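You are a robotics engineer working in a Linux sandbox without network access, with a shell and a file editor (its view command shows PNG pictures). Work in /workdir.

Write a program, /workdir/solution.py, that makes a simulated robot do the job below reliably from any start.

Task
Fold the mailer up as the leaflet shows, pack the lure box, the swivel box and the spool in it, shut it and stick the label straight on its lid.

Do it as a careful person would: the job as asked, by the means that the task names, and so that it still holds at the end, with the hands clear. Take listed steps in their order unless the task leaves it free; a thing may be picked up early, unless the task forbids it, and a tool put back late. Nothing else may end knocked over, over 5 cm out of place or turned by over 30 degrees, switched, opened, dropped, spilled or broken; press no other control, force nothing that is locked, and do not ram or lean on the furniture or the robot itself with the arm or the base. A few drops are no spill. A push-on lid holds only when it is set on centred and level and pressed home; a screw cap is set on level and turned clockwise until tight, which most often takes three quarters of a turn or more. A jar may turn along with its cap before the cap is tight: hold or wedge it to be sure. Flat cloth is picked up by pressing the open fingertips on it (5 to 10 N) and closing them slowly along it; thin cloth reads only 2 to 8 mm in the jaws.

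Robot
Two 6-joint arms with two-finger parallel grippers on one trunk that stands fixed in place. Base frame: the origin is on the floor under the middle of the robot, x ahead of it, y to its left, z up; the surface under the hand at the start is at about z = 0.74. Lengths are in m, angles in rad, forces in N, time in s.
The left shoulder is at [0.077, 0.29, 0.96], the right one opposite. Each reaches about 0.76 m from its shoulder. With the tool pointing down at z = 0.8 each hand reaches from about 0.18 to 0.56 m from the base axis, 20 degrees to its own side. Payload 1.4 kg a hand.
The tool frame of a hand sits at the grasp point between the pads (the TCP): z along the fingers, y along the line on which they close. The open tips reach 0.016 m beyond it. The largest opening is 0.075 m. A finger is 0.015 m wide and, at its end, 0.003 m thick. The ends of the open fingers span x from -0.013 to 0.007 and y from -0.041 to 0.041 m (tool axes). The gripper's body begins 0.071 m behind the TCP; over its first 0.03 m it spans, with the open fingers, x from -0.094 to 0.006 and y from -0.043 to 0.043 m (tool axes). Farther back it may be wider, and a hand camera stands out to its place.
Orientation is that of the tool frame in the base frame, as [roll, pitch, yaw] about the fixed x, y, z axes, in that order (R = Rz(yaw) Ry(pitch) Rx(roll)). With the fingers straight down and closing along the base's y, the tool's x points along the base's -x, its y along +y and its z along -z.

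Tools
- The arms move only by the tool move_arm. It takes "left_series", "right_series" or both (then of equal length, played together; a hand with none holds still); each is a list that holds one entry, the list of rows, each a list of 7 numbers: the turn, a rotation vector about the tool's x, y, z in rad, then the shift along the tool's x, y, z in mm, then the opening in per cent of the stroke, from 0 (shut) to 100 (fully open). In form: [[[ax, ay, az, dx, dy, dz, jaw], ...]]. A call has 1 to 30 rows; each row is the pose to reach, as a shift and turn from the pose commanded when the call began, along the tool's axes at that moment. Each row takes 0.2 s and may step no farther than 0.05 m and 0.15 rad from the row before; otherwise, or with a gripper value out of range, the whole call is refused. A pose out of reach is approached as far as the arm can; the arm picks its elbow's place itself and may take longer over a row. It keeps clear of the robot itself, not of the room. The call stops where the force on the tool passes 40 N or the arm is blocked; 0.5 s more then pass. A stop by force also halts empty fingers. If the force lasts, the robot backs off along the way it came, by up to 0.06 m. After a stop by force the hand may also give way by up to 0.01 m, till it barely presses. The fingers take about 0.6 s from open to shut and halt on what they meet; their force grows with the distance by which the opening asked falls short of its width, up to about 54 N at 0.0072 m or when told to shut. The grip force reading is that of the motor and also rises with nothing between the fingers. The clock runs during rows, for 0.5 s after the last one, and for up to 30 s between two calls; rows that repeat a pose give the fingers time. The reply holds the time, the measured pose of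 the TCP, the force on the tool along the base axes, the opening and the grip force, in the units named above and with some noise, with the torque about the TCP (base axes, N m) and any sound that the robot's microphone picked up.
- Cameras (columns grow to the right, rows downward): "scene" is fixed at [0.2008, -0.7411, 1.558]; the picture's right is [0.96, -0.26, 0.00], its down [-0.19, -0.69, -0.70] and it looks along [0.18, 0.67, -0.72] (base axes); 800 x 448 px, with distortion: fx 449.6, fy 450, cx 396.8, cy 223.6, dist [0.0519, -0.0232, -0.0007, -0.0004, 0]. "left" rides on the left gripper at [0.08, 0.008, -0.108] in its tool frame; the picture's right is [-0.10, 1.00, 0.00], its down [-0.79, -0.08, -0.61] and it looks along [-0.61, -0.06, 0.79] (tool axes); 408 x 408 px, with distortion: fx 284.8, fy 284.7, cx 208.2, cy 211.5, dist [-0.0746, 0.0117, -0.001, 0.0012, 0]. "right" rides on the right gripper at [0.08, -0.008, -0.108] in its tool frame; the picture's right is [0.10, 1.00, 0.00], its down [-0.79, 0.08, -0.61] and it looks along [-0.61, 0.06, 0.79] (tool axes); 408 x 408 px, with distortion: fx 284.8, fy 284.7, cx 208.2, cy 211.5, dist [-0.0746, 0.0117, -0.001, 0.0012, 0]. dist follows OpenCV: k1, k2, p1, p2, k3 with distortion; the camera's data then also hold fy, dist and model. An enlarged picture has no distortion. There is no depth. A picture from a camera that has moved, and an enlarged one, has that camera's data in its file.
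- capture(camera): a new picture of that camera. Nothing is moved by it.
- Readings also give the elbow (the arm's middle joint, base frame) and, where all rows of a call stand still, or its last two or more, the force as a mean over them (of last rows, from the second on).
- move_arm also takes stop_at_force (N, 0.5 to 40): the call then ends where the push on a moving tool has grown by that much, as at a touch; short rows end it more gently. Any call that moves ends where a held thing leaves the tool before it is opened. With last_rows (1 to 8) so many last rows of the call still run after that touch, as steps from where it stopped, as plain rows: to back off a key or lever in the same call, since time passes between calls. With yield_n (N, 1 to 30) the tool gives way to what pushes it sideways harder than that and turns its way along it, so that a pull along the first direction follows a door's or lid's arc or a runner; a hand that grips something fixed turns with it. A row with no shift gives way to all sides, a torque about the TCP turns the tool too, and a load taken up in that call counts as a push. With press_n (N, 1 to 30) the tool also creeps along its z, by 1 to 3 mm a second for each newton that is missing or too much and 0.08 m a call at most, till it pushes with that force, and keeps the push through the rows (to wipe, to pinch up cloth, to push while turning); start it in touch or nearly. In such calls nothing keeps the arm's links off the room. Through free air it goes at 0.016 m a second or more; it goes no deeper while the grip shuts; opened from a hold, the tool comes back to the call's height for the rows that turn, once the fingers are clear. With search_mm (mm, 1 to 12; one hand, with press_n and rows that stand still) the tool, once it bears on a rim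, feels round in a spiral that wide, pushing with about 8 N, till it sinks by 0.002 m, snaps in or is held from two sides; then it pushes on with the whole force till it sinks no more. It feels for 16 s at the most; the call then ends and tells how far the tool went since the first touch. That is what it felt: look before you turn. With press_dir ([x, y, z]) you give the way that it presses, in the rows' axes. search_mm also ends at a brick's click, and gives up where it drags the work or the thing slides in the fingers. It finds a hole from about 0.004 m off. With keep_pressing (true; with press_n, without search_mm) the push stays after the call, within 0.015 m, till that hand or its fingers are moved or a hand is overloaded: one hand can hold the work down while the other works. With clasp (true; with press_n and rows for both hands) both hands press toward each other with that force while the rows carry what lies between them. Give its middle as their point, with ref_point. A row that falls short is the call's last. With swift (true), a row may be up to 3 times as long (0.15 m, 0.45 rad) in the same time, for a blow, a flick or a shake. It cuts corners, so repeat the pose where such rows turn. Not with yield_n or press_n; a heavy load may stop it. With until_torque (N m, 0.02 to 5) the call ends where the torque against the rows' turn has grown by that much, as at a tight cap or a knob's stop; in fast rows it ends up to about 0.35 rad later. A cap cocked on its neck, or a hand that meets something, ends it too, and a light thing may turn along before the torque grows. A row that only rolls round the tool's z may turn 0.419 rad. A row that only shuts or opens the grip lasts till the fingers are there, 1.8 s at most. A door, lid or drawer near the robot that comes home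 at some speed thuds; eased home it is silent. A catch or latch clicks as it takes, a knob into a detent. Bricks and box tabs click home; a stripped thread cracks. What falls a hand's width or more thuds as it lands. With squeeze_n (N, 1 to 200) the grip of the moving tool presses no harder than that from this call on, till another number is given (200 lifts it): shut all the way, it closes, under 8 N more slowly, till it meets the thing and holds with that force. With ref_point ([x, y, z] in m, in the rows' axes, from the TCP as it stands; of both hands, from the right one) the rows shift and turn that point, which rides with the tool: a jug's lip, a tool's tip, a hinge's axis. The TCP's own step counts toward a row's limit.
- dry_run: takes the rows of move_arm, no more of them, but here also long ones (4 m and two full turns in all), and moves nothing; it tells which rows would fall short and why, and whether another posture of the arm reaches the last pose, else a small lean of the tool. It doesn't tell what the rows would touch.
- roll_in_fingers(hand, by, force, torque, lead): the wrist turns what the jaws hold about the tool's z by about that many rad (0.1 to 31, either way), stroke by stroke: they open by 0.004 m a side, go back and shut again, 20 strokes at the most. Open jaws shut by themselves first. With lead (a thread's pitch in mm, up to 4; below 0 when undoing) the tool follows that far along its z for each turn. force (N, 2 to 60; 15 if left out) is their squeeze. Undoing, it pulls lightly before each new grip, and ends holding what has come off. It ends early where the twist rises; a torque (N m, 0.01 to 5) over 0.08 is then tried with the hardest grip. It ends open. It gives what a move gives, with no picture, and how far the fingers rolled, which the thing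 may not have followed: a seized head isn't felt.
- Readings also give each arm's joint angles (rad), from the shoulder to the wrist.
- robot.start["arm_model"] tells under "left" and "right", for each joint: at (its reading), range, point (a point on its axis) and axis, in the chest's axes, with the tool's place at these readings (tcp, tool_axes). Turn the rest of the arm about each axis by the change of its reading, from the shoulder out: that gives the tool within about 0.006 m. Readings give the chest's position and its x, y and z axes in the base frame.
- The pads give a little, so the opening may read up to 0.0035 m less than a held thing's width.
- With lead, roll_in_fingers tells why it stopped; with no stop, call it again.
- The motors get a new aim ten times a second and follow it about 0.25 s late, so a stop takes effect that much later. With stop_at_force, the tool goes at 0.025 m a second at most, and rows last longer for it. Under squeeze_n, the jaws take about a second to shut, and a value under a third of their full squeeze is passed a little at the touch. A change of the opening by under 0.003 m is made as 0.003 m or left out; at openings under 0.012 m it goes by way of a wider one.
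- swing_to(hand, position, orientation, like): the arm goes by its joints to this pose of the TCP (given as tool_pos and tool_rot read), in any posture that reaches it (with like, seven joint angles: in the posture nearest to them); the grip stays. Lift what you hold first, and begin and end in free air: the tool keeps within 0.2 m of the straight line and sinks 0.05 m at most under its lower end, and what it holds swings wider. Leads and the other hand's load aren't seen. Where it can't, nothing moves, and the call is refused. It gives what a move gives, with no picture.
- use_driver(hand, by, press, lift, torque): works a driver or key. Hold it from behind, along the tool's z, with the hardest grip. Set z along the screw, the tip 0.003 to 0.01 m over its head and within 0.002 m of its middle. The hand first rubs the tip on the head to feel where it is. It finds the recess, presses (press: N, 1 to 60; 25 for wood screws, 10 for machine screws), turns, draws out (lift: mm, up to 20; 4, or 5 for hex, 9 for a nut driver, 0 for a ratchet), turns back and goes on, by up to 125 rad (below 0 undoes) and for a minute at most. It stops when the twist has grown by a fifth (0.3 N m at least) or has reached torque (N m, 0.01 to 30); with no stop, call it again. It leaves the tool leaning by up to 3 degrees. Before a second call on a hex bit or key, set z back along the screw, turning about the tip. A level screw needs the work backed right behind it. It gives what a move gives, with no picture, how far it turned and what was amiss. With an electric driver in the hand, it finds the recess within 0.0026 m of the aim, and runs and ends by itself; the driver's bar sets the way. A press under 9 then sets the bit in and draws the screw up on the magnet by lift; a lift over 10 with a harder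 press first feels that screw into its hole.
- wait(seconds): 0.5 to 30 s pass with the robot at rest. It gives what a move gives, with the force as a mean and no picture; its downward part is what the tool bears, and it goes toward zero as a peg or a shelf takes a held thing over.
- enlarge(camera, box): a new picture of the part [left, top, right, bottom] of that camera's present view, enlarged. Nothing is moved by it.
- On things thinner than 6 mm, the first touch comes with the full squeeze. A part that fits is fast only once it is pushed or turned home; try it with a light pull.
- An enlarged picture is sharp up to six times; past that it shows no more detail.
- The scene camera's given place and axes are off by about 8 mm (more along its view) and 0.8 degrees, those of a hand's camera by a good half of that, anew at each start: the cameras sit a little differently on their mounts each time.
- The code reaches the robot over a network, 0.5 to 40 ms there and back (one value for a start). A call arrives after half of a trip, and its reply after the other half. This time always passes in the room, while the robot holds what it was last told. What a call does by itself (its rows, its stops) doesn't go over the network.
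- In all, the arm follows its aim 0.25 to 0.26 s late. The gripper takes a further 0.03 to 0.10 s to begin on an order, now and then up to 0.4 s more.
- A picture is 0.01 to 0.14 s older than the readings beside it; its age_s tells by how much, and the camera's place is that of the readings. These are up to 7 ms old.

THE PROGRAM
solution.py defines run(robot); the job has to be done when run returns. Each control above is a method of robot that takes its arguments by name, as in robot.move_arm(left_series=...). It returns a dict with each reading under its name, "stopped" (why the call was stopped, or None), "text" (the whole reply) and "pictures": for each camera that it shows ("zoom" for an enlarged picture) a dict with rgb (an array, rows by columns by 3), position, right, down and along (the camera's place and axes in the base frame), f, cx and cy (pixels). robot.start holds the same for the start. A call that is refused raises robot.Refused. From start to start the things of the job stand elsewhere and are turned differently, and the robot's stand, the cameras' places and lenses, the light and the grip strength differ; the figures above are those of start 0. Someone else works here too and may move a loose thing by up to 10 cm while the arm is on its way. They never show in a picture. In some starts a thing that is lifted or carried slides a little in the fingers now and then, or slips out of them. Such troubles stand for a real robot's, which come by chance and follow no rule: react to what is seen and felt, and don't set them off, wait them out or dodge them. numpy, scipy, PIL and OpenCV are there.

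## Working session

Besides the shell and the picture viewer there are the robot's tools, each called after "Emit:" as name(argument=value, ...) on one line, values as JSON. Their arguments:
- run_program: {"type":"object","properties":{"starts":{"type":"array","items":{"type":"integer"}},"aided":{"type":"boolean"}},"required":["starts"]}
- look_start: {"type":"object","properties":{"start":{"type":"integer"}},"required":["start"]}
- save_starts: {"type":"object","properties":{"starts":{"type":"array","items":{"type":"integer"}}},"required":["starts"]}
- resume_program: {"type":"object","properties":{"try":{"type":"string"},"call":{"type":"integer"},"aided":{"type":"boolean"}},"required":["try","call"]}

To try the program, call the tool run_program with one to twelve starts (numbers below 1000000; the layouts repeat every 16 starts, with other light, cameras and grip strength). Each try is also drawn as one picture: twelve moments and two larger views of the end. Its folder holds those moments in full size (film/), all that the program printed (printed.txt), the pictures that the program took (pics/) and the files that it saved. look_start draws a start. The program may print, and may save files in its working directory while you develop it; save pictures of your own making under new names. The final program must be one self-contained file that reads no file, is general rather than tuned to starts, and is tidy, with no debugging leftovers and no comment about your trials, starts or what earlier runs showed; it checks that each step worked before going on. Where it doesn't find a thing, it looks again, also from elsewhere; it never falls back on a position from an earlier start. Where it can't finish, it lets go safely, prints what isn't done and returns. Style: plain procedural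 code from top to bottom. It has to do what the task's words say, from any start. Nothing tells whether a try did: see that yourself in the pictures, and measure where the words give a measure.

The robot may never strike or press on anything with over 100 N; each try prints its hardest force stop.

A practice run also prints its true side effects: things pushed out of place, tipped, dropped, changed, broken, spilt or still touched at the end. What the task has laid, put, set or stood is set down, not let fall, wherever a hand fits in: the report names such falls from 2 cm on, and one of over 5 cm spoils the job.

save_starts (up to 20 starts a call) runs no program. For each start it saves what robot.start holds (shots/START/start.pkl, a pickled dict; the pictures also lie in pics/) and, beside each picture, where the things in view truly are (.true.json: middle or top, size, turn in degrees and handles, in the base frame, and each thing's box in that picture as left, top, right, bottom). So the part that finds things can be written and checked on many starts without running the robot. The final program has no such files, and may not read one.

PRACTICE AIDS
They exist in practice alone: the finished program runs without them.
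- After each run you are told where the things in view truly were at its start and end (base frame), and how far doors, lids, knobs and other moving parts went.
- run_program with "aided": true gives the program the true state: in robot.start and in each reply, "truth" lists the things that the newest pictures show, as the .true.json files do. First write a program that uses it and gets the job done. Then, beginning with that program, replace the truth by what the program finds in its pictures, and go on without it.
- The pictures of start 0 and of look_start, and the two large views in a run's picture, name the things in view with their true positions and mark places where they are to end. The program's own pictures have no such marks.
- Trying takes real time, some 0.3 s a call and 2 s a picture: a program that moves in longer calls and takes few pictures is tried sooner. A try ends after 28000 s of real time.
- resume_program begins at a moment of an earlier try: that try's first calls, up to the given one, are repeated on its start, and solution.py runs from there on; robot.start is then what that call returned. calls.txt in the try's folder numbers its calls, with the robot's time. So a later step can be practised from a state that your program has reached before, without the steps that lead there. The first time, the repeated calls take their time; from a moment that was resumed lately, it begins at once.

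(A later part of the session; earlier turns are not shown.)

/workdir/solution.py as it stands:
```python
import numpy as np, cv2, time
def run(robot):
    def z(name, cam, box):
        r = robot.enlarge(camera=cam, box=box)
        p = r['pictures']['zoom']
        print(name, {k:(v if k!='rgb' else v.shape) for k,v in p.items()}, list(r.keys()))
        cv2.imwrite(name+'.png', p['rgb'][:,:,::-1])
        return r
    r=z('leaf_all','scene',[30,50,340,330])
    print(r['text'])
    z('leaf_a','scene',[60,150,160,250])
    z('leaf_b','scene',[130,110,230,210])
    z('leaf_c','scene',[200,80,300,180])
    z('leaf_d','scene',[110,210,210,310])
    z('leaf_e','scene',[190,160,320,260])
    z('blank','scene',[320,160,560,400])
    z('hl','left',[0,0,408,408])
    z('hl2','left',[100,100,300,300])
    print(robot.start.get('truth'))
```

View /workdir/v/leaf.png

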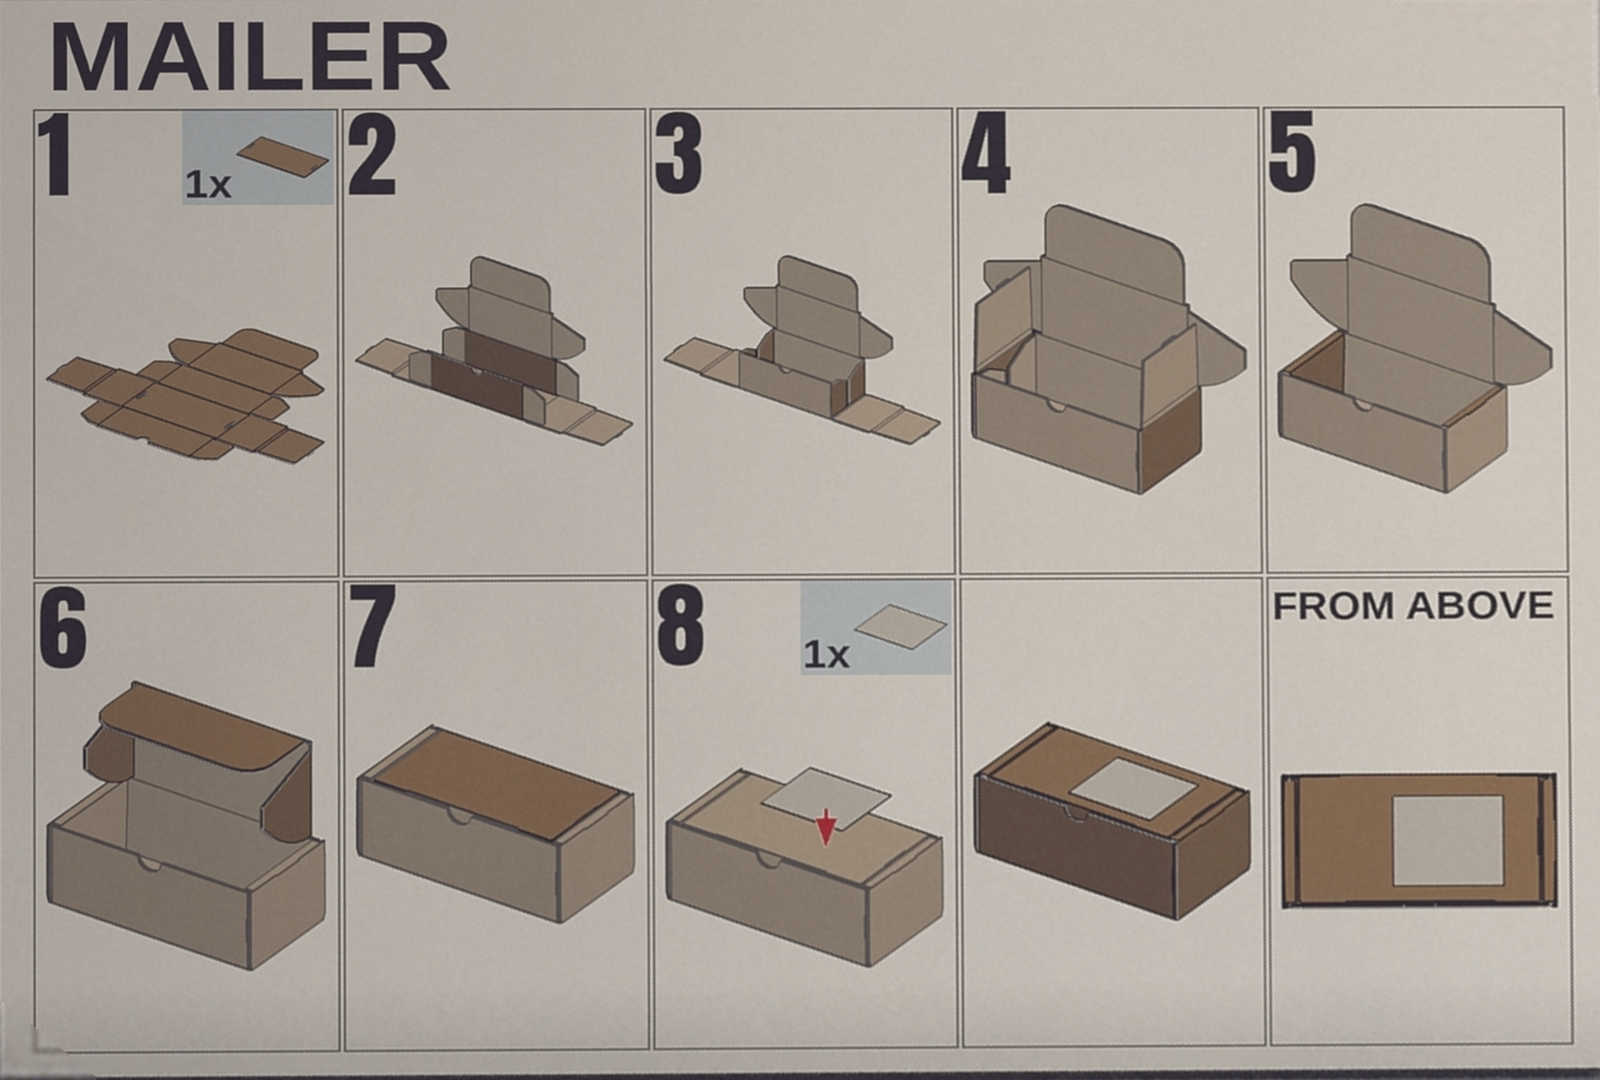

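View /workdir/runs/003_start9/blank.png

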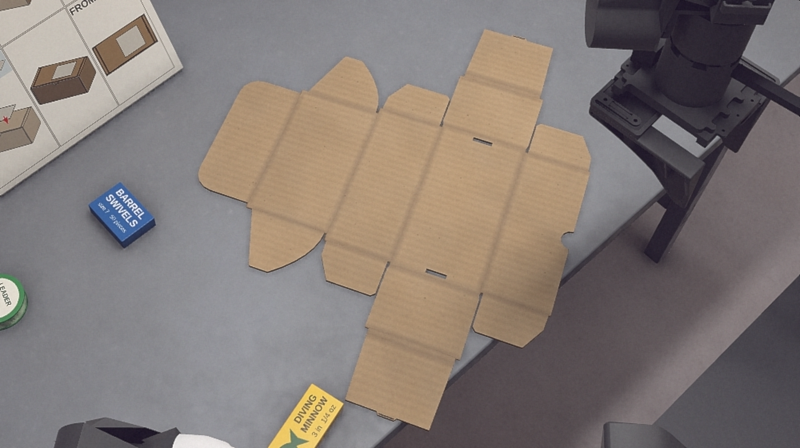

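```bash
cd /workdir; mkdir -p dev; cat > dev/base0.py <<'EOF'
import numpy as np, cv2, time, pickle
from scipy.spatial.transform import Rotation as Rot

def pose(r, h):
    T=np.eye(4); T[:3,:3]=Rot.from_euler('xyz', r[h+'_tool_rot']).as_matrix(); T[:3,3]=r[h+'_tool_pos']; return T
def mk(p, R):
    T=np.eye(4); T[:3,:3]=R; T[:3,3]=p; return T
def rz(a): return Rot.from_euler('z',a,degrees=True).as_matrix()
def ry(a): return Rot.from_euler('y',a,degrees=True).as_matrix()
def rx(a): return Rot.from_euler('x',a,degrees=True).as_matrix()
DOWN=np.diag([-1.,1,-1])
class S: pass
LOG=[]
def init(robot):
    S.robot=robot; S.r=robot.start
    S.cmd={h:pose(S.r,h) for h in('left','right')}
    S.jaw={h:100*S.r[h+'_grip_width']/0.075 for h in('left','right')}
def rows(h,T,n,jaw):
    C=S.cmd[h]; D=np.linalg.inv(C)@T
    rv=Rot.from_matrix(D[:3,:3]).as_rotvec()
    return [[*map(float,rv*k/n),*map(float,D[:3,3]*1000*k/n),float(jaw)] for k in range(1,n+1)]
def go(tg, jaw={}, step=0.03, hold=0, **kw):
    n=1
    for h,T in tg.items():
        D=np.linalg.inv(S.cmd[h])@T
        n=max(n,int(np.ceil(np.linalg.norm(D[:3,3])/step)),int(np.ceil(np.linalg.norm(Rot.from_matrix(D[:3,:3]).as_rotvec())/0.12)))
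    n=min(n,30-hold)
    S.jaw.update(jaw)
    a={}
    for h,T in tg.items():
        rr=rows(h,T,n,S.jaw[h]); a[h+'_series']=[rr+[rr[-1]]*hold]
    t=time.time()
    r=S.robot.move_arm(**a,**kw)
    S.r=r
    for h,T in tg.items(): S.cmd[h]=T.copy()
    LOG.append(dict(kind='move',cmd={h:S.cmd[h].copy() for h in S.cmd},r={k:v for k,v in r.items() if k!='pictures'},wall=time.time()-t,n=n,pics=list(r.get('pictures',{}))))
    return r
def pic(cam,box=None):
    t=time.time()
    r=S.robot.capture(camera=cam) if box is None else S.robot.enlarge(camera=cam,box=box)
    p=r['pictures'][cam if box is None else 'zoom']
    LOG.append(dict(kind='pic',cam=cam,p=p,r={k:v for k,v in r.items() if k!='pictures'},last={k:v for k,v in S.r.items() if k!='pictures'},wall=time.time()-t))
    return p
def save():
    pickle.dump(dict(start=S.robot.start,log=LOG),open('log.pkl','wb'))
EOF
cat > dev/e1.py <<'EOF'
def run(robot):
    init(robot)
    try:
        r=go({'left':mk([0.36,0.25,0.98],DOWN),'right':mk([0.36,-0.2,0.98],DOWN)},hold=2)
        print(r['text']); print(r.keys())
        r=robot.capture(camera='left'); print(r['text']); print(r.keys())
        # look at the blank from several poses
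        go({'right':mk([0.30,-0.42,1.0],DOWN)})
        for p,yaw,pit in [([0.36,0.02,0.98],0,0),([0.42,0.02,0.98],0,15),([0.48,0.02,0.98],0,30),([0.48,0.02,0.90],0,30),([0.45,0.0,0.92],-60,20),([0.45,0.08,0.92],40,20),([0.40,0.05,0.82],0,0)]:
            r=go({'left':mk(p,rz(yaw)@ry(pit)@DOWN)},hold=2)
            print(p,yaw,pit,r['left_tool_pos'],r['left_tool_rot'],r['stopped'],r['left_contact_force'])
            pic('left')
        go({'left':mk([0.36,0.3,0.98],DOWN)})
        for p,yaw,pit in [([0.36,0.02,0.98],0,0),([0.42,0.02,0.98],0,15),([0.48,0.02,0.98],0,30),([0.48,0.02,0.90],0,30),([0.45,0.0,0.92],60,20),([0.45,-0.08,0.92],-40,20),([0.40,-0.05,0.82],0,0)]:
            r=go({'right':mk(p,rz(yaw)@ry(pit)@DOWN)},hold=2)
            print(p,yaw,pit,r['right_tool_pos'],r['right_tool_rot'],r['stopped'],r['right_contact_force'])
            pic('right')
        print([ (l['kind'],round(l['wall'],2),l.get('n'),l.get('pics')) for l in LOG])
    finally:
        save()
EOF
cat dev/base0.py dev/e1.py > solution.py
```

```text
(no output)
```

Emit:
run_program(starts=[9], aided=true)

```text
start 9: the program ran to its end; ended at 37 s after 32 calls; force stops 0; side effects: none; picture: runs/004_start9/film.png
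truly, at the start (base frame, m): mailer middle [0.454, 0.016, 0.741], turned -62.0 degrees; lure box middle [0.375, 0.309, 0.748], turned -74.0 degrees; mailer inside top [0.458, 0.018, 0.743], turned -62.0 degrees; swivel box middle [0.678, 0.296, 0.748], turned -179.0 degrees; spool middle [0.677, 0.447, 0.748], turned 168.0 degrees; mailer front wall middle [0.38, -0.023, 0.741], turned to -0.0 degrees (shut 90.0, open 0.0); mailer left front ear middle [0.329, 0.075, 0.741], turned to -0.0 degrees (shut 90.0, open 0.0); mailer right front ear middle [0.434, -0.12, 0.741], turned to -0.0 degrees (shut 90.0, open 0.0); mailer left outer wall middle [0.393, 0.131, 0.741], turned to -0.0 degrees (shut 90.0, open 0.0); mailer right outer wall middle [0.515, -0.099, 0.741], turned to -0.0 degrees (shut 90.0, open 0.0); mailer left wall top middle [0.374, 0.166, 0.741], turned to 0.0 degrees (shut 90.0, open 0.0); mailer right wall top middle [0.534, -0.134, 0.741], turned to 0.0 degrees (shut 90.0, open 0.0); mailer left inner wall middle [0.356, 0.2, 0.741], turned to 0.0 degrees (shut 90.0, open 0.0); mailer back wall middle [0.528, 0.056, 0.741], turned to -0.0 degrees (shut 90.0, open 0.0); mailer right inner wall middle [0.552, -0.168, 0.741], turned to 0.0 degrees (shut 90.0, open 0.0); mailer left back ear middle [0.475, 0.153, 0.741], turned to 0.0 degrees (shut 90.0, open 0.0)
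truly, at the end (base frame, m): mailer middle [0.454, 0.016, 0.741], turned -62.0 degrees; lure box middle [0.375, 0.309, 0.748], turned -74.0 degrees; mailer inside top [0.458, 0.018, 0.743], turned -62.0 degrees; swivel box middle [0.678, 0.296, 0.748], turned -179.0 degrees; spool middle [0.677, 0.447, 0.748], turned 168.0 degrees; label middle [0.435, -0.378, 0.815], turned -94.0 degrees; mailer right front ear middle [0.434, -0.12, 0.741], turned to -0.0 degrees (shut 90.0, open 0.0); mailer front wall middle [0.38, -0.023, 0.741], turned to -0.0 degrees (shut 90.0, open 0.0); mailer right outer wall middle [0.515, -0.099, 0.741], turned to -0.0 degrees (shut 90.0, open 0.0); mailer right wall top middle [0.534, -0.134, 0.741], turned to 0.0 degrees (shut 90.0, open 0.0); mailer left inner wall middle [0.356, 0.2, 0.741], turned to 0.0 degrees (shut 90.0, open 0.0); mailer left front ear middle [0.329, 0.075, 0.741], turned to -0.0 degrees (shut 90.0, open 0.0); mailer right inner wall middle [0.552, -0.168, 0.741], turned to 0.0 degrees (shut 90.0, open 0.0); mailer left wall top middle [0.374, 0.166, 0.741], turned to 0.0 degrees (shut 90.0, open 0.0); mailer right back ear middle [0.579, -0.043, 0.741], turned to 0.0 degrees (shut 90.0, open 0.0); mailer left outer wall middle [0.393, 0.131, 0.741], turned to -0.0 degrees (shut 90.0, open 0.0)
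truly, parts that move: mailer front wall turns from 90 (shut) to 0 (open) degrees: -0 at the start, -0 to -0 on the way, -0 at the end; mailer left front ear turns from 90 (shut) to 0 (open) degrees: -0 at the start, -0 to -0 on the way, -0 at the end; mailer right front ear turns from 90 (shut) to 0 (open) degrees: -0 at the start, -0 to -0 on the way, -0 at the end; mailer left outer wall turns from 90 (shut) to 0 (open) degrees: -0 at the start, -0 to -0 on the way, -0 at the end; mailer right outer wall turns from 90 (shut) to 0 (open) degrees: -0 at the start, -0 to -0 on the way, -0 at the end; mailer left wall top turns from 90 (shut) to 0 (open) degrees: 0 at the start, 0 to 0 on the way, 0 at the end; mailer right wall top turns from 90 (shut) to 0 (open) degrees: 0 at the start, 0 to 0 on the way, 0 at the end; mailer left inner wall turns from 90 (shut) to 0 (open) degrees: 0 at the start, 0 to 0 on the way, 0 at the end
, 'right_tool_pos', 'right_tool_rot', 'right_contact_force', 'right_mean force', 'right_wrist_torque', 'right_grip_width', 'right_grip_force', 'right_joint angles', 'right_elbow', "left joints allow a turn about the tool's z of", "right joints allow a turn about the tool's z of", 'chest position', 'chest axes', 'truth', 'pictures'])
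taken
dict_keys(['stopped', 'text', 'taken', 'truth', 'pictures'])
[0.36, 0.02, 0.98] 0 0 [0.361, 0.0386, 0.981] [-3.121, 0.012, 3.129] None [-5.0, 4.8, -3.0]
[0.42, 0.02, 0.98] 0 15 [0.3599, 0.0389, 0.9816] [-3.124, 0.009, 3.136] None [-4.3, 4.2, -3.1]
[0.48, 0.02, 0.98] 0 30 [0.3607, 0.0398, 0.9805] [-3.124, 0.005, 3.138] None [-5.2, 4.5, -2.9]
[0.48, 0.02, 0.9] 0 30 [0.3978, 0.0395, 0.9123] [-3.14, -0.016, -3.136] None [-5.0, 2.9, -1.1]
[0.45, 0.0, 0.92] -60 20 [0.3652, 0.0191, 0.9005] [2.714, -0.082, 2.201] None [4.2, -5.4, 1.2]
[0.45, 0.08, 0.92] 40 20 [0.3642, 0.1006, 0.9033] [-2.84, 0.061, -2.503] None [3.7, -3.2, 0.1]
[0.4, 0.05, 0.82] 0 0 [0.374, 0.0673, 0.8052] [-3.105, 0.522, -3.112] None [0.8, -0.6, 1.8]
[0.36, 0.02, 0.98] 0 0 [0.3518, -0.0278, 0.9823] [3.116, 0.023, -3.124] None [-5.6, -3.8, -3.7]
[0.42, 0.02, 0.98] 0 15 [0.3527, -0.0276, 0.9831] [3.114, 0.024, -3.129] None [-5.2, -4.4, -3.6]
[0.48, 0.02, 0.98] 0 30 [0.3533, -0.0279, 0.982] [3.114, 0.021, -3.132] None [-5.3, -4.6, -3.5]
[0.48, 0.02, 0.9] 0 30 [0.3901, -0.0311, 0.9173] [3.133, -0.002, 3.138] None [-2.4, -1.3, -0.7]
[0.45, 0.0, 0.92] 60 20 [0.3583, -0.051, 0.905] [-2.714, -0.078, -2.203] None [3.2, 3.5, 0.3]
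[0.45, -0.08, 0.92] -40 20 [0.3588, -0.1309, 0.9094] [2.833, 0.061, 2.508] None [3.5, 1.5, 0.3]
[0.4, -0.05, 0.82] 0 0 [0.368, -0.0999, 0.8075] [3.109, 0.522, 3.114] None [-0.2, 1.5, 1.7]
[('move', 1.44, 10, []), ('move', 1.06, 8, []), ('move', 1.25, 8, []), ('pic', 0.44, None, None), ('move', 0.41, 3, []), ('pic', 1.19, None, None), ('move', 0.39, 3, []), ('pic', 0.46, None, None), ('move', 0.7, 3, []), ('pic', 1.09, None, None), ('move', 1.15, 9, []), ('pic', 0.63, None, None), ('move', 1.7, 15, []), ('pic', 0.74, None, None), ('move', 1.02, 7, []), ('pic', 0.43, None, None), ('move', 1.02, 10, []), ('move', 1.42, 15, []), ('pic', 0.69, None, None), ('move', 0.36, 3, []), ('pic', 0.34, None, None), ('move', 0.36, 3, []), ('pic', 0.36, None, None), ('move', 0.68, 3, []), ('pic', 0.37, None, None), ('move', 1.26, 9, []), ('pic', 0.7, None, None), ('move', 1.67, 15, []), ('pic', 0.43, None, None), ('move', 1.04, 7, []), ('pic', 0.66, None, None)]
```

```bash
cd /workdir; cat runs/004*/printed.txt; ls runs/004*/pics runs/004*/film
```

```text
time: 2.9
left_tool_pos: [0.3577, 0.2498, 0.9808]
left_tool_rot: [-3.138, 0.002, 3.136]
left_contact_force: [-4.3, 0.8, -2.2]
left_mean force: [-3.94, 0.65, -2.11]
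left_wrist_torque: [-0.04, -0.02, -0.09]
left_grip_width: 0.075
left_grip_force: 0.1
left_joint angles: [0.145, 0.278, 0.0, 1.504, 1.356, 1.567, 0.14]
left_elbow: [0.1511, 0.2869, 1.2139]
right_tool_pos: [0.3589, -0.2003, 0.9802]
right_tool_rot: [-3.136, 0.014, 3.138]
right_contact_force: [-5.1, -0.8, -2.6]
right_mean force: [-4.48, -0.91, -2.15]
right_wrist_torque: [0.01, -0.04, -0.03]
right_grip_width: 0.075
right_grip_force: 0.0
right_joint angles: [0.286, 0.316, 0.0, 1.454, 1.358, 1.58, 0.291]
right_elbow: [0.158, -0.2709, 1.2109]
left joints allow a turn about the tool's z of: [2.269, -1.92]
right joints allow a turn about the tool's z of: [1.745, -2.443]
chest position: [-0.0001, -0.0002, 0.9599]
chest axes: [[1.0, 0.0, 0.0], [0.0, 1.0, 0.0], [0.0, 0.0, 1.0]]
dict_keys(['stopped', 'text', 'time', 'left_tool_pos', 'left_tool_rot', 'left_contact_force', 'left_mean force', 'left_wrist_torque', 'left_grip_width', 'left_grip_force', 'left_joint angles', 'left_elbow', 'right_tool_pos', 'right_tool_rot', 'right_contact_force', 'right_mean force', 'right_wrist_torque', 'right_grip_width', 'right_grip_force', 'right_joint angles', 'right_elbow', "left joints allow a turn about the tool's z of", "right joints allow a turn about the tool's z of", 'chest position', 'chest axes', 'truth', 'pictures'])
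taken
dict_keys(['stopped', 'text', 'taken', 'truth', 'pictures'])
[0.36, 0.02, 0.98] 0 0 [0.361, 0.0386, 0.981] [-3.121, 0.012, 3.129] None [-5.0, 4.8, -3.0]
[0.42, 0.02, 0.98] 0 15 [0.3599, 0.0389, 0.9816] [-3.124, 0.009, 3.136] None [-4.3, 4.2, -3.1]
[0.48, 0.02, 0.98] 0 30 [0.3607, 0.0398, 0.9805] [-3.124, 0.005, 3.138] None [-5.2, 4.5, -2.9]
[0.48, 0.02, 0.9] 0 30 [0.3978, 0.0395, 0.9123] [-3.14, -0.016, -3.136] None [-5.0, 2.9, -1.1]
[0.45, 0.0, 0.92] -60 20 [0.3652, 0.0191, 0.9005] [2.714, -0.082, 2.201] None [4.2, -5.4, 1.2]
[0.45, 0.08, 0.92] 40 20 [0.3642, 0.1006, 0.9033] [-2.84, 0.061, -2.503] None [3.7, -3.2, 0.1]
[0.4, 0.05, 0.82] 0 0 [0.374, 0.0673, 0.8052] [-3.105, 0.522, -3.112] None [0.8, -0.6, 1.8]
[0.36, 0.02, 0.98] 0 0 [0.3518, -0.0278, 0.9823] [3.116, 0.023, -3.124] None [-5.6, -3.8, -3.7]
[0.42, 0.02, 0.98] 0 15 [0.3527, -0.0276, 0.9831] [3.114, 0.024, -3.129] None [-5.2, -4.4, -3.6]
[0.48, 0.02, 0.98] 0 30 [0.3533, -0.0279, 0.982] [3.114, 0.021, -3.132] None [-5.3, -4.6, -3.5]
[0.48, 0.02, 0.9] 0 30 [0.3901, -0.0311, 0.9173] [3.133, -0.002, 3.138] None [-2.4, -1.3, -0.7]
[0.45, 0.0, 0.92] 60 20 [0.3583, -0.051, 0.905] [-2.714, -0.078, -2.203] None [3.2, 3.5, 0.3]
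[0.45, -0.08, 0.92] -40 20 [0.3588, -0.1309, 0.9094] [2.833, 0.061, 2.508] None [3.5, 1.5, 0.3]
[0.4, -0.05, 0.82] 0 0 [0.368, -0.0999, 0.8075] [3.109, 0.522, 3.114] None [-0.2, 1.5, 1.7]
[('move', 1.44, 10, []), ('move', 1.06, 8, []), ('move', 1.25, 8, []), ('pic', 0.44, None, None), ('move', 0.41, 3, []), ('pic', 1.19, None, None), ('move', 0.39, 3, []), ('pic', 0.46, None, None), ('move', 0.7, 3, []), ('pic', 1.09, None, None), ('move', 1.15, 9, []), ('pic', 0.63, None, None), ('move', 1.7, 15, []), ('pic', 0.74, None, None), ('move', 1.02, 7, []), ('pic', 0.43, None, None), ('move', 1.02, 10, []), ('move', 1.42, 15, []), ('pic', 0.69, None, None), ('move', 0.36, 3, []), ('pic', 0.34, None, None), ('move', 0.36, 3, []), ('pic', 0.36, None, None), ('move', 0.68, 3, []), ('pic', 0.37, None, None), ('move', 1.26, 9, []), ('pic', 0.7, None, None), ('move', 1.67, 15, []), ('pic', 0.43, None, None), ('move', 1.04, 7, []), ('pic', 0.66, None, None)]
runs/004_start9/film:
00_0s.png
01_5s.png
02_5s.png
03_10s.png
04_17s.png
05_17s.png
06_25s.png
07_25s.png
08_31s.png
09_37s.png
10_37s.png
11_37s.png

runs/004_start9/pics:
000_left.json
000_left.png
000_right.json
000_right.png
000_scene.json
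000_scene.png
002_left.json
002_left.png
006_left.json
006_left.png
008_left.json
008_left.png
010_left.json
010_left.png
013_left.json
013_left.png
015_left.json
015_left.png
018_left.json
018_left.png
020_left.json
020_left.png
024_right.json
024_right.png
026_right.json
026_right.png
028_right.json
028_right.png
030_right.json
030_right.png
033_right.json
033_right.png
035_right.json
035_right.png
038_right.json
038_right.png
```

```bash
cd /workdir; cat > dev/mont.py <<'EOF'
import sys, cv2, numpy as np, glob, os
def mont(files, out, cols=4, w=None):
    ims=[cv2.imread(f) if isinstance(f,str) else f for f in files]
    if w: ims=[cv2.resize(i,(w,int(i.shape[0]*w/i.shape[1])),interpolation=cv2.INTER_AREA if i.shape[1]>w else cv2.INTER_CUBIC) for i in ims]
    H=max(i.shape[0] for i in ims); W=max(i.shape[1] for i in ims)
    rows=(len(ims)+cols-1)//cols
    o=np.zeros((rows*H,cols*W,3),np.uint8)
    for k,i in enumerate(ims):
        y,x=k//cols*H,k%cols*W
        o[y:y+i.shape[0],x:x+i.shape[1]]=i
        if isinstance(files[k],str): cv2.putText(o,os.path.basename(files[k])[:-4],(x+3,y+14),0,0.5,(0,255,255),1)
    cv2.imwrite(out,o)
if __name__=='__main__':
    mont(sys.argv[4:],sys.argv[1],int(sys.argv[2]),int(sys.argv[3]) or None)
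EOF
d=runs/004_start9/pics; python3 dev/mont.py v/m.png 4 0 $d/{006,013,018,020}_left.png $d/{024,033,035,038}_right.png
python3 - <<'EOF'
import pickle
L=pickle.load(open('runs/004_start9/log.pkl','rb'))
print(L['log'][3]['r']['truth'] and '', L['log'][4]['r']['text'])
print(L['start']['arm_model'])
EOF
```

```text
 time: 8.0
left_tool_pos: [0.3599, 0.0389, 0.9816]
left_tool_rot: [-3.124, 0.009, 3.136]
left_contact_force: [-4.3, 4.2, -3.1]
left_wrist_torque: [-0.04, -0.02, -0.08]
left_grip_width: 0.075
left_grip_force: 0.0
left_joint angles: [0.646, 0.658, 0.0, 0.941, 1.527, 1.562, 0.641]
left_elbow: [0.2051, 0.191, 1.169]
left hand out of reach, approached as far as the arm can: row 1 (row 1: joint 4 at its end (1 is at the shoulder); short by 0.019 m and 0.087 rad)
right_tool_pos: [0.3012, -0.4202, 0.9958]
right_tool_rot: [-3.138, -0.005, 3.134]
right_contact_force: [0.0, -0.3, -1.7]
right_wrist_torque: [-0.02, -0.05, -0.03]
right_grip_width: 0.075
right_grip_force: 0.0
right_joint angles: [-0.396, 0.147, 0.0, 1.606, 1.393, 1.576, -0.389]
right_elbow: [0.1139, -0.323, 1.221]
left joints allow a turn about the tool's z of: [0.175, -1.396]
chest position: [-0.0001, -0.0002, 0.9599]
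chest axes: [[1.0, 0.0, 0.0], [0.0, 1.0, 0.0], [0.0, 0.0, 1.0]]
{'left': {'at': [-0.75346, 0.06999, 0.0, 1.66522, 1.40534, 1.58092, -0.74665], 'range': [[-2.58309, 3.01942], [-1.53589, 2.05949], [0.0, 0.0], [0.03491, 3.05433], [-1.53589, 1.53589], [0.03491, 3.10669], [-2.05949, 2.05949]], 'point': [[0.06, 0.3, -0.0409], [0.0746, 0.3137, 0.0], [0.0746, 0.3137, 0.0], [0.0881, 0.3263, 0.2634], [0.2715, 0.4984, 0.2824], [0.3004, 0.5255, 0.2085], [0.2713, 0.4987, 0.1731]], 'axis': [[0.0, 0.0, -1.0], [-0.6842, 0.7293, 0.0], [0.0, 0.0, 0.0], [-0.6842, 0.7293, 0.0], [-0.6842, 0.7293, 0.0], [0.7293, 0.6842, 0.0009], [0.0063, -0.0081, 0.9999]], 'slides': [False, False, False, False, False, False, False], 'tcp': [0.2265, 0.4995, 0.0424], 'tool_axes': [[-1.0, -0.0069, 0.0062], [-0.0068, 0.9999, 0.0081], [-0.0063, 0.0081, -0.9999]]}, 'right': {'at': [0.77144, 0.29182, 0.0, 1.58825, 1.25507, 1.57778, 0.75904], 'range': [[-2.58309, 3.01942], [-1.53589, 2.05949], [0.0, 0.0], [0.03491, 3.05433], [-1.53589, 1.53589], [0.03491, 3.10669], [-2.05949, 2.05949]], 'point': [[0.06, -0.3, -0.0409], [0.0743, -0.286, 0.0], [0.0743, -0.286, 0.0], [0.1288, -0.2331, 0.2528], [0.3092, -0.0576, 0.2354], [0.3379, -0.0298, 0.1617], [0.3099, -0.0573, 0.1261]], 'axis': [[0.0, 0.0, 1.0], [-0.6972, 0.7169, 0.0], [0.0, 0.0, 0.0], [-0.6972, 0.7169, 0.0], [-0.6972, 0.7169, 0.0], [-0.7169, -0.6972, -0.0064], [0.0094, -0.0005, -1.0]], 'slides': [False, False, False, False, False, False, False], 'tcp': [0.2671, -0.058, -0.0053], 'tool_axes': [[-0.9999, -0.0124, -0.0094], [-0.0124, 0.9999, -0.0006], [0.0094, -0.0005, -1.0]]}}
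```

View /workdir/v/m.png

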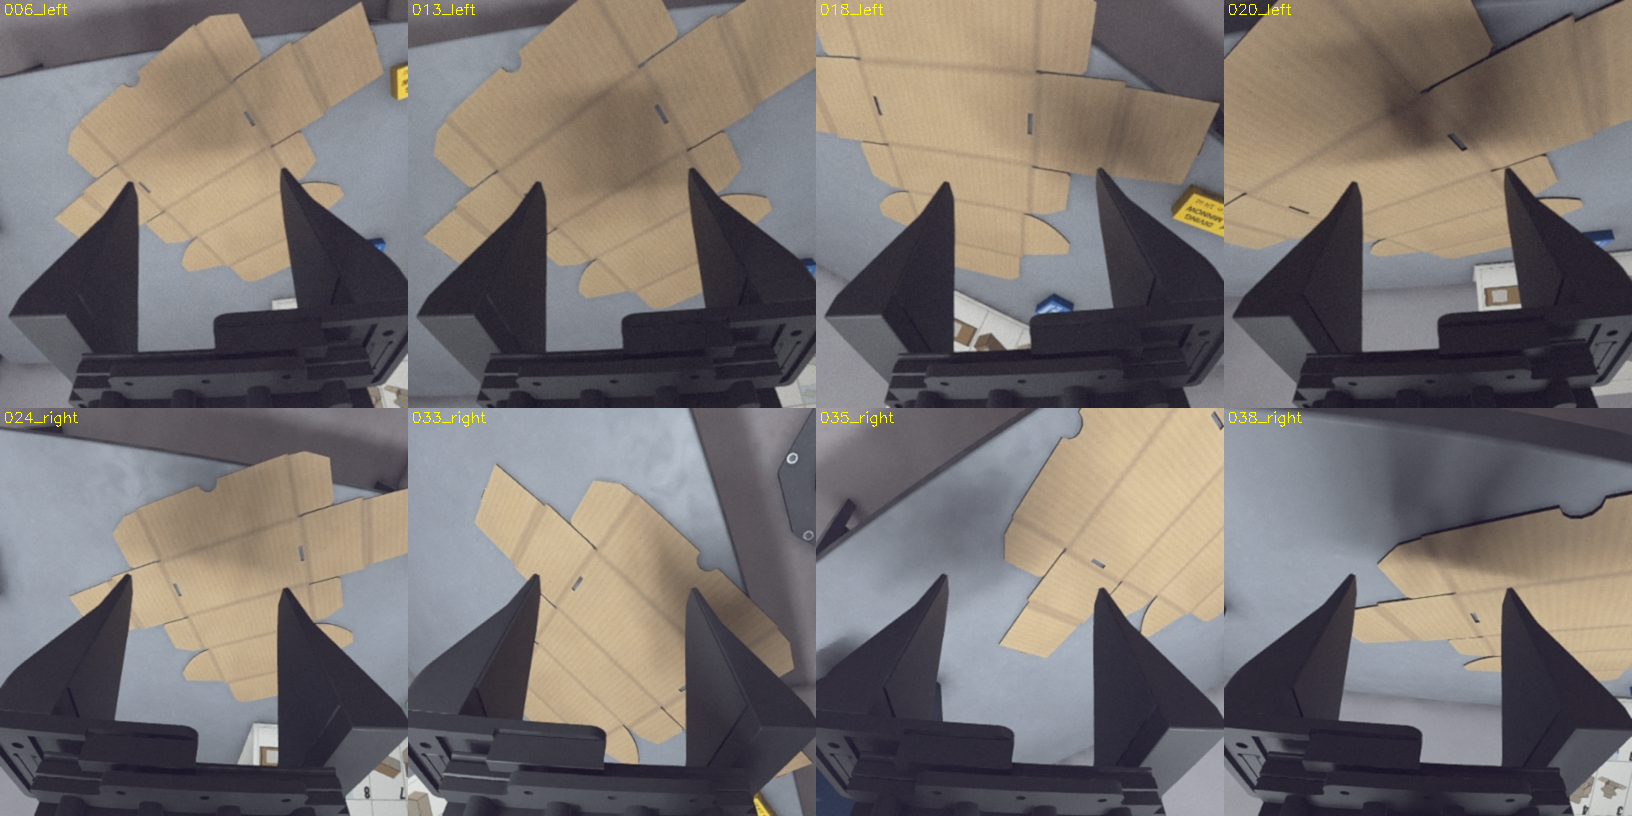

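```bash
cd /workdir; cat > /tmp/a.py <<'EOF'
import pickle, numpy as np
from scipy.spatial.transform import Rotation as Rot
np.set_printoptions(precision=4,suppress=True,linewidth=150)
acc={}
for s in range(16):
    d=pickle.load(open(f'shots/{s}/start.pkl','rb'))
    print(s,d['chest position'],d['chest axes'][0], d['left_tool_pos'],d['right_tool_pos'])
    for h in('left','right'):
        m=d['arm_model'][h]
        idx=[0,1,3,4,5,6]
        at=np.array(m['at'])[idx]; P=np.array(m['point'])[idx]; A=np.array(m['axis'])[idx]
        tcp=np.array(m['tcp']); R=np.array(m['tool_axes']).T
        q=np.array([0,0,np.pi/2,0,np.pi/2,0])
        for j in range(6):
            r=Rot.from_rotvec(A[j]/np.linalg.norm(A[j])*(q[j]-at[j])).as_matrix()
            c=P[j].copy()
            P[j+1:]=(P[j+1:]-c)@r.T+c; A[j+1:]=A[j+1:]@r.T; tcp=r@(tcp-c)+c; R=r@R
        acc.setdefault(h,[]).append(np.vstack([P,A,tcp,R.T]))
for h in acc:
    print(h); a=np.array(acc[h]); print(np.hstack([a.mean(0),a.std(0)]))
EOF
python3 /tmp/a.py
```

```text
0 [-0.0, 0.0, 0.9601] [1.0, -0.0004, 0.0] [0.3052, 0.1352, 0.9888] [0.2641, -0.075, 0.9939]
1 [0.0, 0.0001, 0.9601] [1.0, -0.0004, 0.0] [0.26, 0.0817, 0.984] [0.3319, -0.213, 0.9936]
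2 [-0.0001, -0.0001, 0.9601] [1.0, -0.0004, 0.0] [0.3693, 0.2773, 0.9545] [0.265, -0.0559, 0.9553]
3 [0.0, -0.0001, 0.96] [1.0, -0.0004, 0.0] [0.3451, 0.1938, 0.9546] [0.3139, -0.1151, 0.9546]
4 [0.0, -0.0001, 0.96] [1.0, -0.0004, 0.0] [0.3227, 0.23, 0.9547] [0.2908, -0.4167, 1.0015]
5 [-0.0, 0.0001, 0.96] [1.0, 0.0, 0.0] [0.3185, 0.0934, 0.956] [0.3397, -0.2566, 0.9993]
6 [-0.0, 0.0001, 0.96] [1.0, 0.0, 0.0] [0.2359, 0.4938, 1.0049] [0.2621, -0.0699, 1.0158]
7 [0.0001, 0.0, 0.9602] [1.0, -0.0004, 0.0] [0.3059, 0.1297, 1.0069] [0.2733, -0.4456, 0.9914]
8 [0.0, -0.0001, 0.9601] [1.0, -0.0004, 0.0] [0.3043, 0.1407, 0.9552] [0.3038, -0.1365, 0.9543]
9 [-0.0001, -0.0002, 0.9599] [1.0, 0.0, 0.0] [0.2263, 0.4994, 1.0024] [0.2671, -0.058, 0.9546]
10 [0.0, 0.0, 0.9599] [1.0, -0.0004, 0.0] [0.2521, 0.1007, 1.014] [0.3419, -0.1956, 0.9546]
11 [0.0001, -0.0001, 0.9601] [1.0, -0.0004, 0.0] [0.3415, 0.2007, 0.9552] [0.2966, -0.1502, 1.0004]
12 [0.0002, -0.0, 0.9602] [1.0, -0.0004, 0.0] [0.3194, 0.2311, 0.9994] [0.3207, -0.0843, 0.9557]
13 [0.0002, -0.0002, 0.96] [1.0, -0.0004, 0.0] [0.2953, 0.2635, 0.9538] [0.2685, -0.0547, 0.9544]
14 [0.0002, 0.0001, 0.96] [1.0, -0.0004, 0.0] [0.266, 0.0544, 0.9555] [0.3647, -0.2512, 0.9553]
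15 [-0.0001, -0.0001, 0.9601] [1.0, 0.0, 0.0] [0.3565, 0.1649, 0.955] [0.3157, -0.0995, 0.9551]
left
[[ 0.06    0.3    -0.0409  0.      0.      0.    ]
 [ 0.08    0.3    -0.      0.      0.      0.    ]
 [ 0.08    0.3     0.264   0.      0.      0.    ]
 [ 0.325   0.3     0.324   0.      0.      0.    ]
 [ 0.399   0.3     0.3635  0.      0.      0.0001]
 [ 0.4343  0.3     0.324   0.      0.      0.0001]
 [ 0.      0.     -1.      0.      0.      0.    ]
 [ 0.      1.      0.      0.0001  0.      0.    ]
 [ 0.      1.     -0.      0.0001  0.      0.    ]
 [ 0.      1.     -0.      0.0001  0.      0.    ]
 [ 0.      0.      1.      0.0001  0.      0.    ]
 [-1.      0.      0.      0.      0.0001  0.0001]
 [ 0.5653  0.3     0.28    0.      0.      0.0001]
 [ 0.     -0.     -1.      0.0001  0.0001  0.    ]
 [ 0.      1.     -0.      0.0001  0.      0.0001]
 [ 1.     -0.     -0.      0.      0.0001  0.0001]]
right
[[ 0.06   -0.3    -0.0409  0.      0.      0.    ]
 [ 0.08   -0.3    -0.      0.      0.      0.    ]
 [ 0.08   -0.3     0.264   0.      0.      0.    ]
 [ 0.325  -0.3     0.324   0.      0.      0.    ]
 [ 0.399  -0.3     0.3635  0.      0.      0.0001]
 [ 0.4343 -0.3     0.324   0.      0.      0.0001]
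 [ 0.      0.      1.      0.      0.      0.    ]
 [-0.      1.      0.      0.0001  0.      0.    ]
 [-0.      1.      0.      0.0001  0.      0.    ]
 [-0.      1.      0.      0.0001  0.      0.    ]
 [-0.     -0.     -1.      0.0001  0.      0.    ]
 [ 1.      0.      0.      0.      0.0001  0.0001]
 [ 0.5653 -0.3     0.28    0.      0.      0.0001]
 [ 0.      0.     -1.      0.0001  0.0001  0.    ]
 [-0.      1.      0.      0.0001  0.      0.0001]
 [ 1.      0.      0.      0.      0.0001  0.0001]]
```

```bash
cd /workdir; cat > dev/kin.py <<'EOF'
LIM=np.array([[-2.58,2.58],[-1.536,2.059],[0.035,3.054],[-1.536,1.536],[0.035,3.107],[-2.059,2.059]])
R0=np.array([[0,0,1.],[0,1,0],[-1,0,0]])
SG={'left':1,'right':-1}
def _r(ax,a):
    c,s=np.cos(a),np.sin(a)
    return np.array({0:[[1,0,0],[0,c,-s],[0,s,c]],1:[[c,0,s],[0,1,0],[-s,0,c]],2:[[c,-s,0],[s,c,0],[0,0,1]]}[ax],float)
def fk(h,q,pts=False):
    s=SG[h]; R=_r(2,-s*q[0]); p=np.array([0.06,0.3*s,0.96])+R@[0.02,0,0]; P=[p]
    R=R@_r(1,q[1]); p=p+R@[0,0,0.264]; P.append(p)
    R=R@_r(1,q[2]-np.pi/2); p=p+R@[0.245,0,0.06]; P.append(p)
    R=R@_r(1,q[3]); p=p+R@[0.074,0,0]; P.append(p)
    R=R@_r(2,s*(q[4]-np.pi/2))@_r(0,-s*q[5])@R0; p=p+R@[0.044,0,0.1663]
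    return (mk(p,R),P) if pts else mk(p,R)
def ik(h,T):
    s=SG[h]; W=T[:3,3]-T[:3,:3]@[0.044,0,0.1663]-[0.06,0.3*s,0.96]
    t=np.arctan2(W[1],W[0]); M=_r(2,-t)@T[:3,:3]@R0.T
    a5=np.arcsin(np.clip(M[1,0],-1,1)); ph=np.arctan2(-M[2,0],M[0,0]); a6=np.arctan2(-M[1,2],M[1,1])
    if ph<-np.pi/2: ph+=2*np.pi
    x=np.hypot(W[0],W[1])-0.02-0.074*np.cos(ph); z=W[2]+0.074*np.sin(ph)
    l1,l2=0.264,np.hypot(0.245,0.06); d=np.hypot(x,z)
    c=(d*d-l1*l1-l2*l2)/(2*l1*l2)
    if abs(c)>1: return None
    e=np.arccos(c); q2=np.arctan2(x,z)-np.arctan2(l2*np.sin(e),l1+l2*np.cos(e)); q3=e+np.arctan2(0.06,0.245)
    return np.array([-s*t,q2,q3,ph-q2-q3+np.pi/2,np.pi/2+s*a5,-s*a6])
def margin(h,T):
    q=ik(h,T)
    if q is None: return -1
    return min(np.min(q-LIM[:,0]),np.min(LIM[:,1]-q),q[2]-0.5)
def joints(r,h): return np.delete(np.array(r[h+'_joint angles']),2)
EOF
cat dev/base0.py dev/kin.py > /tmp/lib.py; cat > /tmp/a.py <<'EOF'
from lib import *
np.set_printoptions(precision=4,suppress=True,linewidth=150)
L=pickle.load(open('/workdir/runs/004_start9/log.pkl','rb'))
for l in L['log']:
    if l['kind']=='move':
        for h in('left','right'):
            T=pose(l['r'],h); q=joints(l['r'],h)
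            print(h,(fk(h,q)-T)[:3,3]*1000, ik(h,T)-q)
        
for z in (0.76,0.85,0.95):
  print(z,[ (round(x,2),round(margin('left',mk([x,0.3,z],DOWN)),2)) for x in np.arange(0.2,0.65,0.05)])
EOF
cd /tmp; python3 a.py | tail -8 | sed 's/np.float64//g'
```

```text
right [0.4955 0.0013 0.4003] [ 0.0009  0.0003  0.0015 -0.      0.0001  0.0008]
left [ 0.1694 -0.1312  0.0096] [-0.0012 -0.0015  0.001  -0.0001 -0.0013 -0.0015]
right [ 0.1074 -0.1185  0.0061] [ 0.0006  0.0002 -0.0003  0.0006  0.0005  0.0004]
left [-0.2172 -0.0414 -0.4462] [ 0.0001 -0.001  -0.0009  0.0005  0.0006  0.0005]
right [-0.3526  0.2909 -0.2451] [-0.001  -0.0002 -0.001   0.0013  0.0007  0.0008]
0.76 [((0.2), (0.34)), ((0.25), (0.54)), ((0.3), (0.76)), ((0.35), (0.99)), ((0.4), (0.9)), ((0.45), (0.76)), ((0.5), (0.58)), ((0.55), (-0.16)), ((0.6), -1)]
0.85 [((0.2), (0.51)), ((0.25), (0.68)), ((0.3), (0.74)), ((0.35), (0.69)), ((0.4), (0.61)), ((0.45), (0.49)), ((0.5), (0.31)), ((0.55), -1), ((0.6), -1)]
0.95 [((0.2), (0.28)), ((0.25), (0.33)), ((0.3), (0.34)), ((0.35), (0.31)), ((0.4), (0.24)), ((0.45), (0.12)), ((0.5), -1), ((0.55), -1), ((0.6), -1)]
```

```bash
cd /workdir; cat > dev/e2.py <<'EOF'
def proj(p,X):
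    d=np.asarray(X)-p['position']; z=d@p['along']; x=d@p['right']/z; y=d@p['down']/z
    if 'dist' in p:
        k1,k2,p1,p2,k3=p['dist']; r2=x*x+y*y; f=1+k1*r2+k2*r2*r2
        x,y=x*f+2*p1*x*y+p2*(r2+2*x*x),y*f+p1*(r2+2*y*y)+2*p2*x*y
    return np.stack([p['cx']+p['f']*x,p['cy']+p.get('fy',p['f'])*y],-1)
def run(robot):
    init(robot)
    sc=robot.start['pictures']['scene']
    try:
        go({'left':mk([0.30,0.35,0.95],DOWN),'right':mk([0.36,-0.2,0.95],DOWN)})
        P=np.array([0.5,-0.15,0.95])
        v=P-sc['position']; v/=np.linalg.norm(v)
        z=np.cross(v,[0,0,1.]); z/=np.linalg.norm(z)
        print(v,z)
        w=np.cross(z,v)
        for name,x,jaw in [('y+',-w,100),('y+',-w,0),('x+',-v,0),('x+',-v,100),('x-',v,100),('x-',v,0)]:
            T=mk(P,np.c_[x,np.cross(z,x),z])
            if margin('right',T)<0.02:
                print(name,'no',ik('right',T)); 
                zz=z
                continue
            go({'right':mk(P,ry(-80)@DOWN)})
            r=go({'right':T},jaw={'right':jaw},hold=4)
            u=proj(sc,P-z*0.06)
            pic('scene',[int(u[0]-80),int(u[1]-60),int(u[0]+80),int(u[1]+60)])
            u=proj(sc,P-z*0.02)
            pic('scene',[int(u[0]-40),int(u[1]-30),int(u[0]+40),int(u[1]+30)])
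    finally:
        save()
EOF
cat dev/base0.py dev/kin.py dev/e2.py > solution.py; cat shots/8/pics/000_scene.json
```

```text
{"position": [0.2867, -0.656, 1.5728], "right": [0.9738, -0.2273, 0.0], "down": [-0.1751, -0.7502, -0.6376], "along": [0.1449, 0.6209, -0.7704], "f": 467.6, "cx": 396.8, "cy": 223.6, "fy": 468.1, "dist": [0.0519, -0.0232, -0.0007, -0.0004, 0], "model": "radial", "age_s": 0.04}
```

Emit:
run_program(starts=[8])

```text
start 8: the program ran to its end; ended at 23 s after 17 calls; force stops 0; side effects: none; picture: runs/005_start8/film.png
truly, at the start (base frame, m): mailer middle [0.434, -0.073, 0.741], turned -96.0 degrees; lure box middle [0.389, 0.353, 0.748], turned 65.0 degrees; mailer inside top [0.438, -0.073, 0.743], turned -96.0 degrees; swivel box middle [0.439, 0.245, 0.748], turned -84.0 degrees; spool middle [0.568, 0.205, 0.748], turned 86.0 degrees; label middle [0.548, -0.396, 0.815], turned -98.0 degrees; mailer right front ear middle [0.34, -0.174, 0.741], turned to -0.0 degrees (shut 90.0, open 0.0); mailer front wall middle [0.351, -0.064, 0.741], turned to -0.0 degrees (shut 90.0, open 0.0); mailer left front ear middle [0.365, 0.046, 0.741], turned to -0.0 degrees (shut 90.0, open 0.0); mailer right outer wall middle [0.42, -0.202, 0.741], turned to -0.0 degrees (shut 90.0, open 0.0); mailer left inner wall middle [0.457, 0.135, 0.741], turned to 0.0 degrees (shut 90.0, open 0.0); mailer left wall top middle [0.453, 0.096, 0.741], turned to 0.0 degrees (shut 90.0, open 0.0); mailer right wall top middle [0.416, -0.242, 0.741], turned to 0.0 degrees (shut 90.0, open 0.0); mailer left outer wall middle [0.449, 0.057, 0.741], turned to -0.0 degrees (shut 90.0, open 0.0); mailer right inner wall middle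 [0.412, -0.28, 0.741], turned to 0.0 degrees (shut 90.0, open 0.0); mailer right back ear middle [0.504, -0.192, 0.741], turned to 0.0 degrees (shut 90.0, open 0.0)
truly, at the end (base frame, m): mailer middle [0.434, -0.073, 0.741], turned -96.0 degrees; lure box middle [0.389, 0.353, 0.748], turned 65.0 degrees; mailer inside top [0.438, -0.073, 0.743], turned -96.0 degrees; swivel box middle [0.439, 0.245, 0.748], turned -84.0 degrees; spool middle [0.568, 0.205, 0.748], turned 86.0 degrees; label middle [0.548, -0.396, 0.815], turned -98.0 degrees; mailer right back ear middle [0.504, -0.192, 0.741], turned to 0.0 degrees (shut 90.0, open 0.0); mailer back wall middle [0.518, -0.082, 0.741], turned to -0.0 degrees (shut 90.0, open 0.0); mailer right outer wall middle [0.42, -0.202, 0.741], turned to -0.0 degrees (shut 90.0, open 0.0); mailer right lid wing middle [0.587, -0.198, 0.741], turned to 0.0 degrees (shut 90.0, open 0.0); mailer right wall top middle [0.416, -0.242, 0.741], turned to 0.0 degrees (shut 90.0, open 0.0); mailer lid middle [0.6, -0.091, 0.741], turned to -0.0 degrees (shut 90.0, open 0.0); mailer right inner wall middle [0.412, -0.28, 0.741], turned to 0.0 degrees (shut 90.0, open 0.0); mailer right front ear middle [0.34, -0.174, 0.741], turned to -0.0 degrees (shut 90.0, open 0.0); mailer front wall middle [0.351, -0.064, 0.741], turned to -0.0 degrees (shut 90.0, open 0.0); mailer left back ear middle [0.528, 0.028, 0.741], turned to 0.0 degrees (shut 90.0, open 0.0)
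truly, parts that move: mailer right front ear turns from 90 (shut) to 0 (open) degrees: -0 at the start, -0 to -0 on the way, -0 at the end; mailer front wall turns from 90 (shut) to 0 (open) degrees: -0 at the start, -0 to -0 on the way, -0 at the end; mailer left front ear turns from 90 (shut) to 0 (open) degrees: -0 at the start, -0 to -0 on the way, -0 at the end; mailer right outer wall turns from 90 (shut) to 0 (open) degrees: -0 at the start, -0 to -0 on the way, -0 at the end; mailer left inner wall turns from 90 (shut) to 0 (open) degrees: 0 at the start, 0 to 0 on the way, 0 at the end; mailer left wall top turns from 90 (shut) to 0 (open) degrees: 0 at the start, 0 to 0 on the way, 0 at the end; mailer right wall top turns from 90 (shut) to 0 (open) degrees: 0 at the start, 0 to 0 on the way, 0 at the end; mailer left outer wall turns from 90 (shut) to 0 (open) degrees: -0 at the start, -0 to -0 on the way, -0 at the end
[ 0.25689237  0.60941181 -0.75008236] [ 0.92147418 -0.38843961  0.        ]
x+ no [ 0.68077098  0.78309285  2.17665445 -1.38895097  2.65050494 -2.41898294]
x+ no [ 0.68077098  0.78309285  2.17665445 -1.38895097  2.65050494 -2.41898294]
```

```bash
cd /workdir; d=$(ls -d runs/* | tail -1); ls $d/pics/*zoom.png;  python3 dev/mont.py v/m.png 2 0 $(ls $d/pics/*zoom.png | head -8)
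```

```text
runs/005_start8/pics/005_zoom.png
runs/005_start8/pics/006_zoom.png
runs/005_start8/pics/010_zoom.png
runs/005_start8/pics/011_zoom.png
runs/005_start8/pics/015_zoom.png
runs/005_start8/pics/016_zoom.png
runs/005_start8/pics/020_zoom.png
runs/005_start8/pics/021_zoom.png
```

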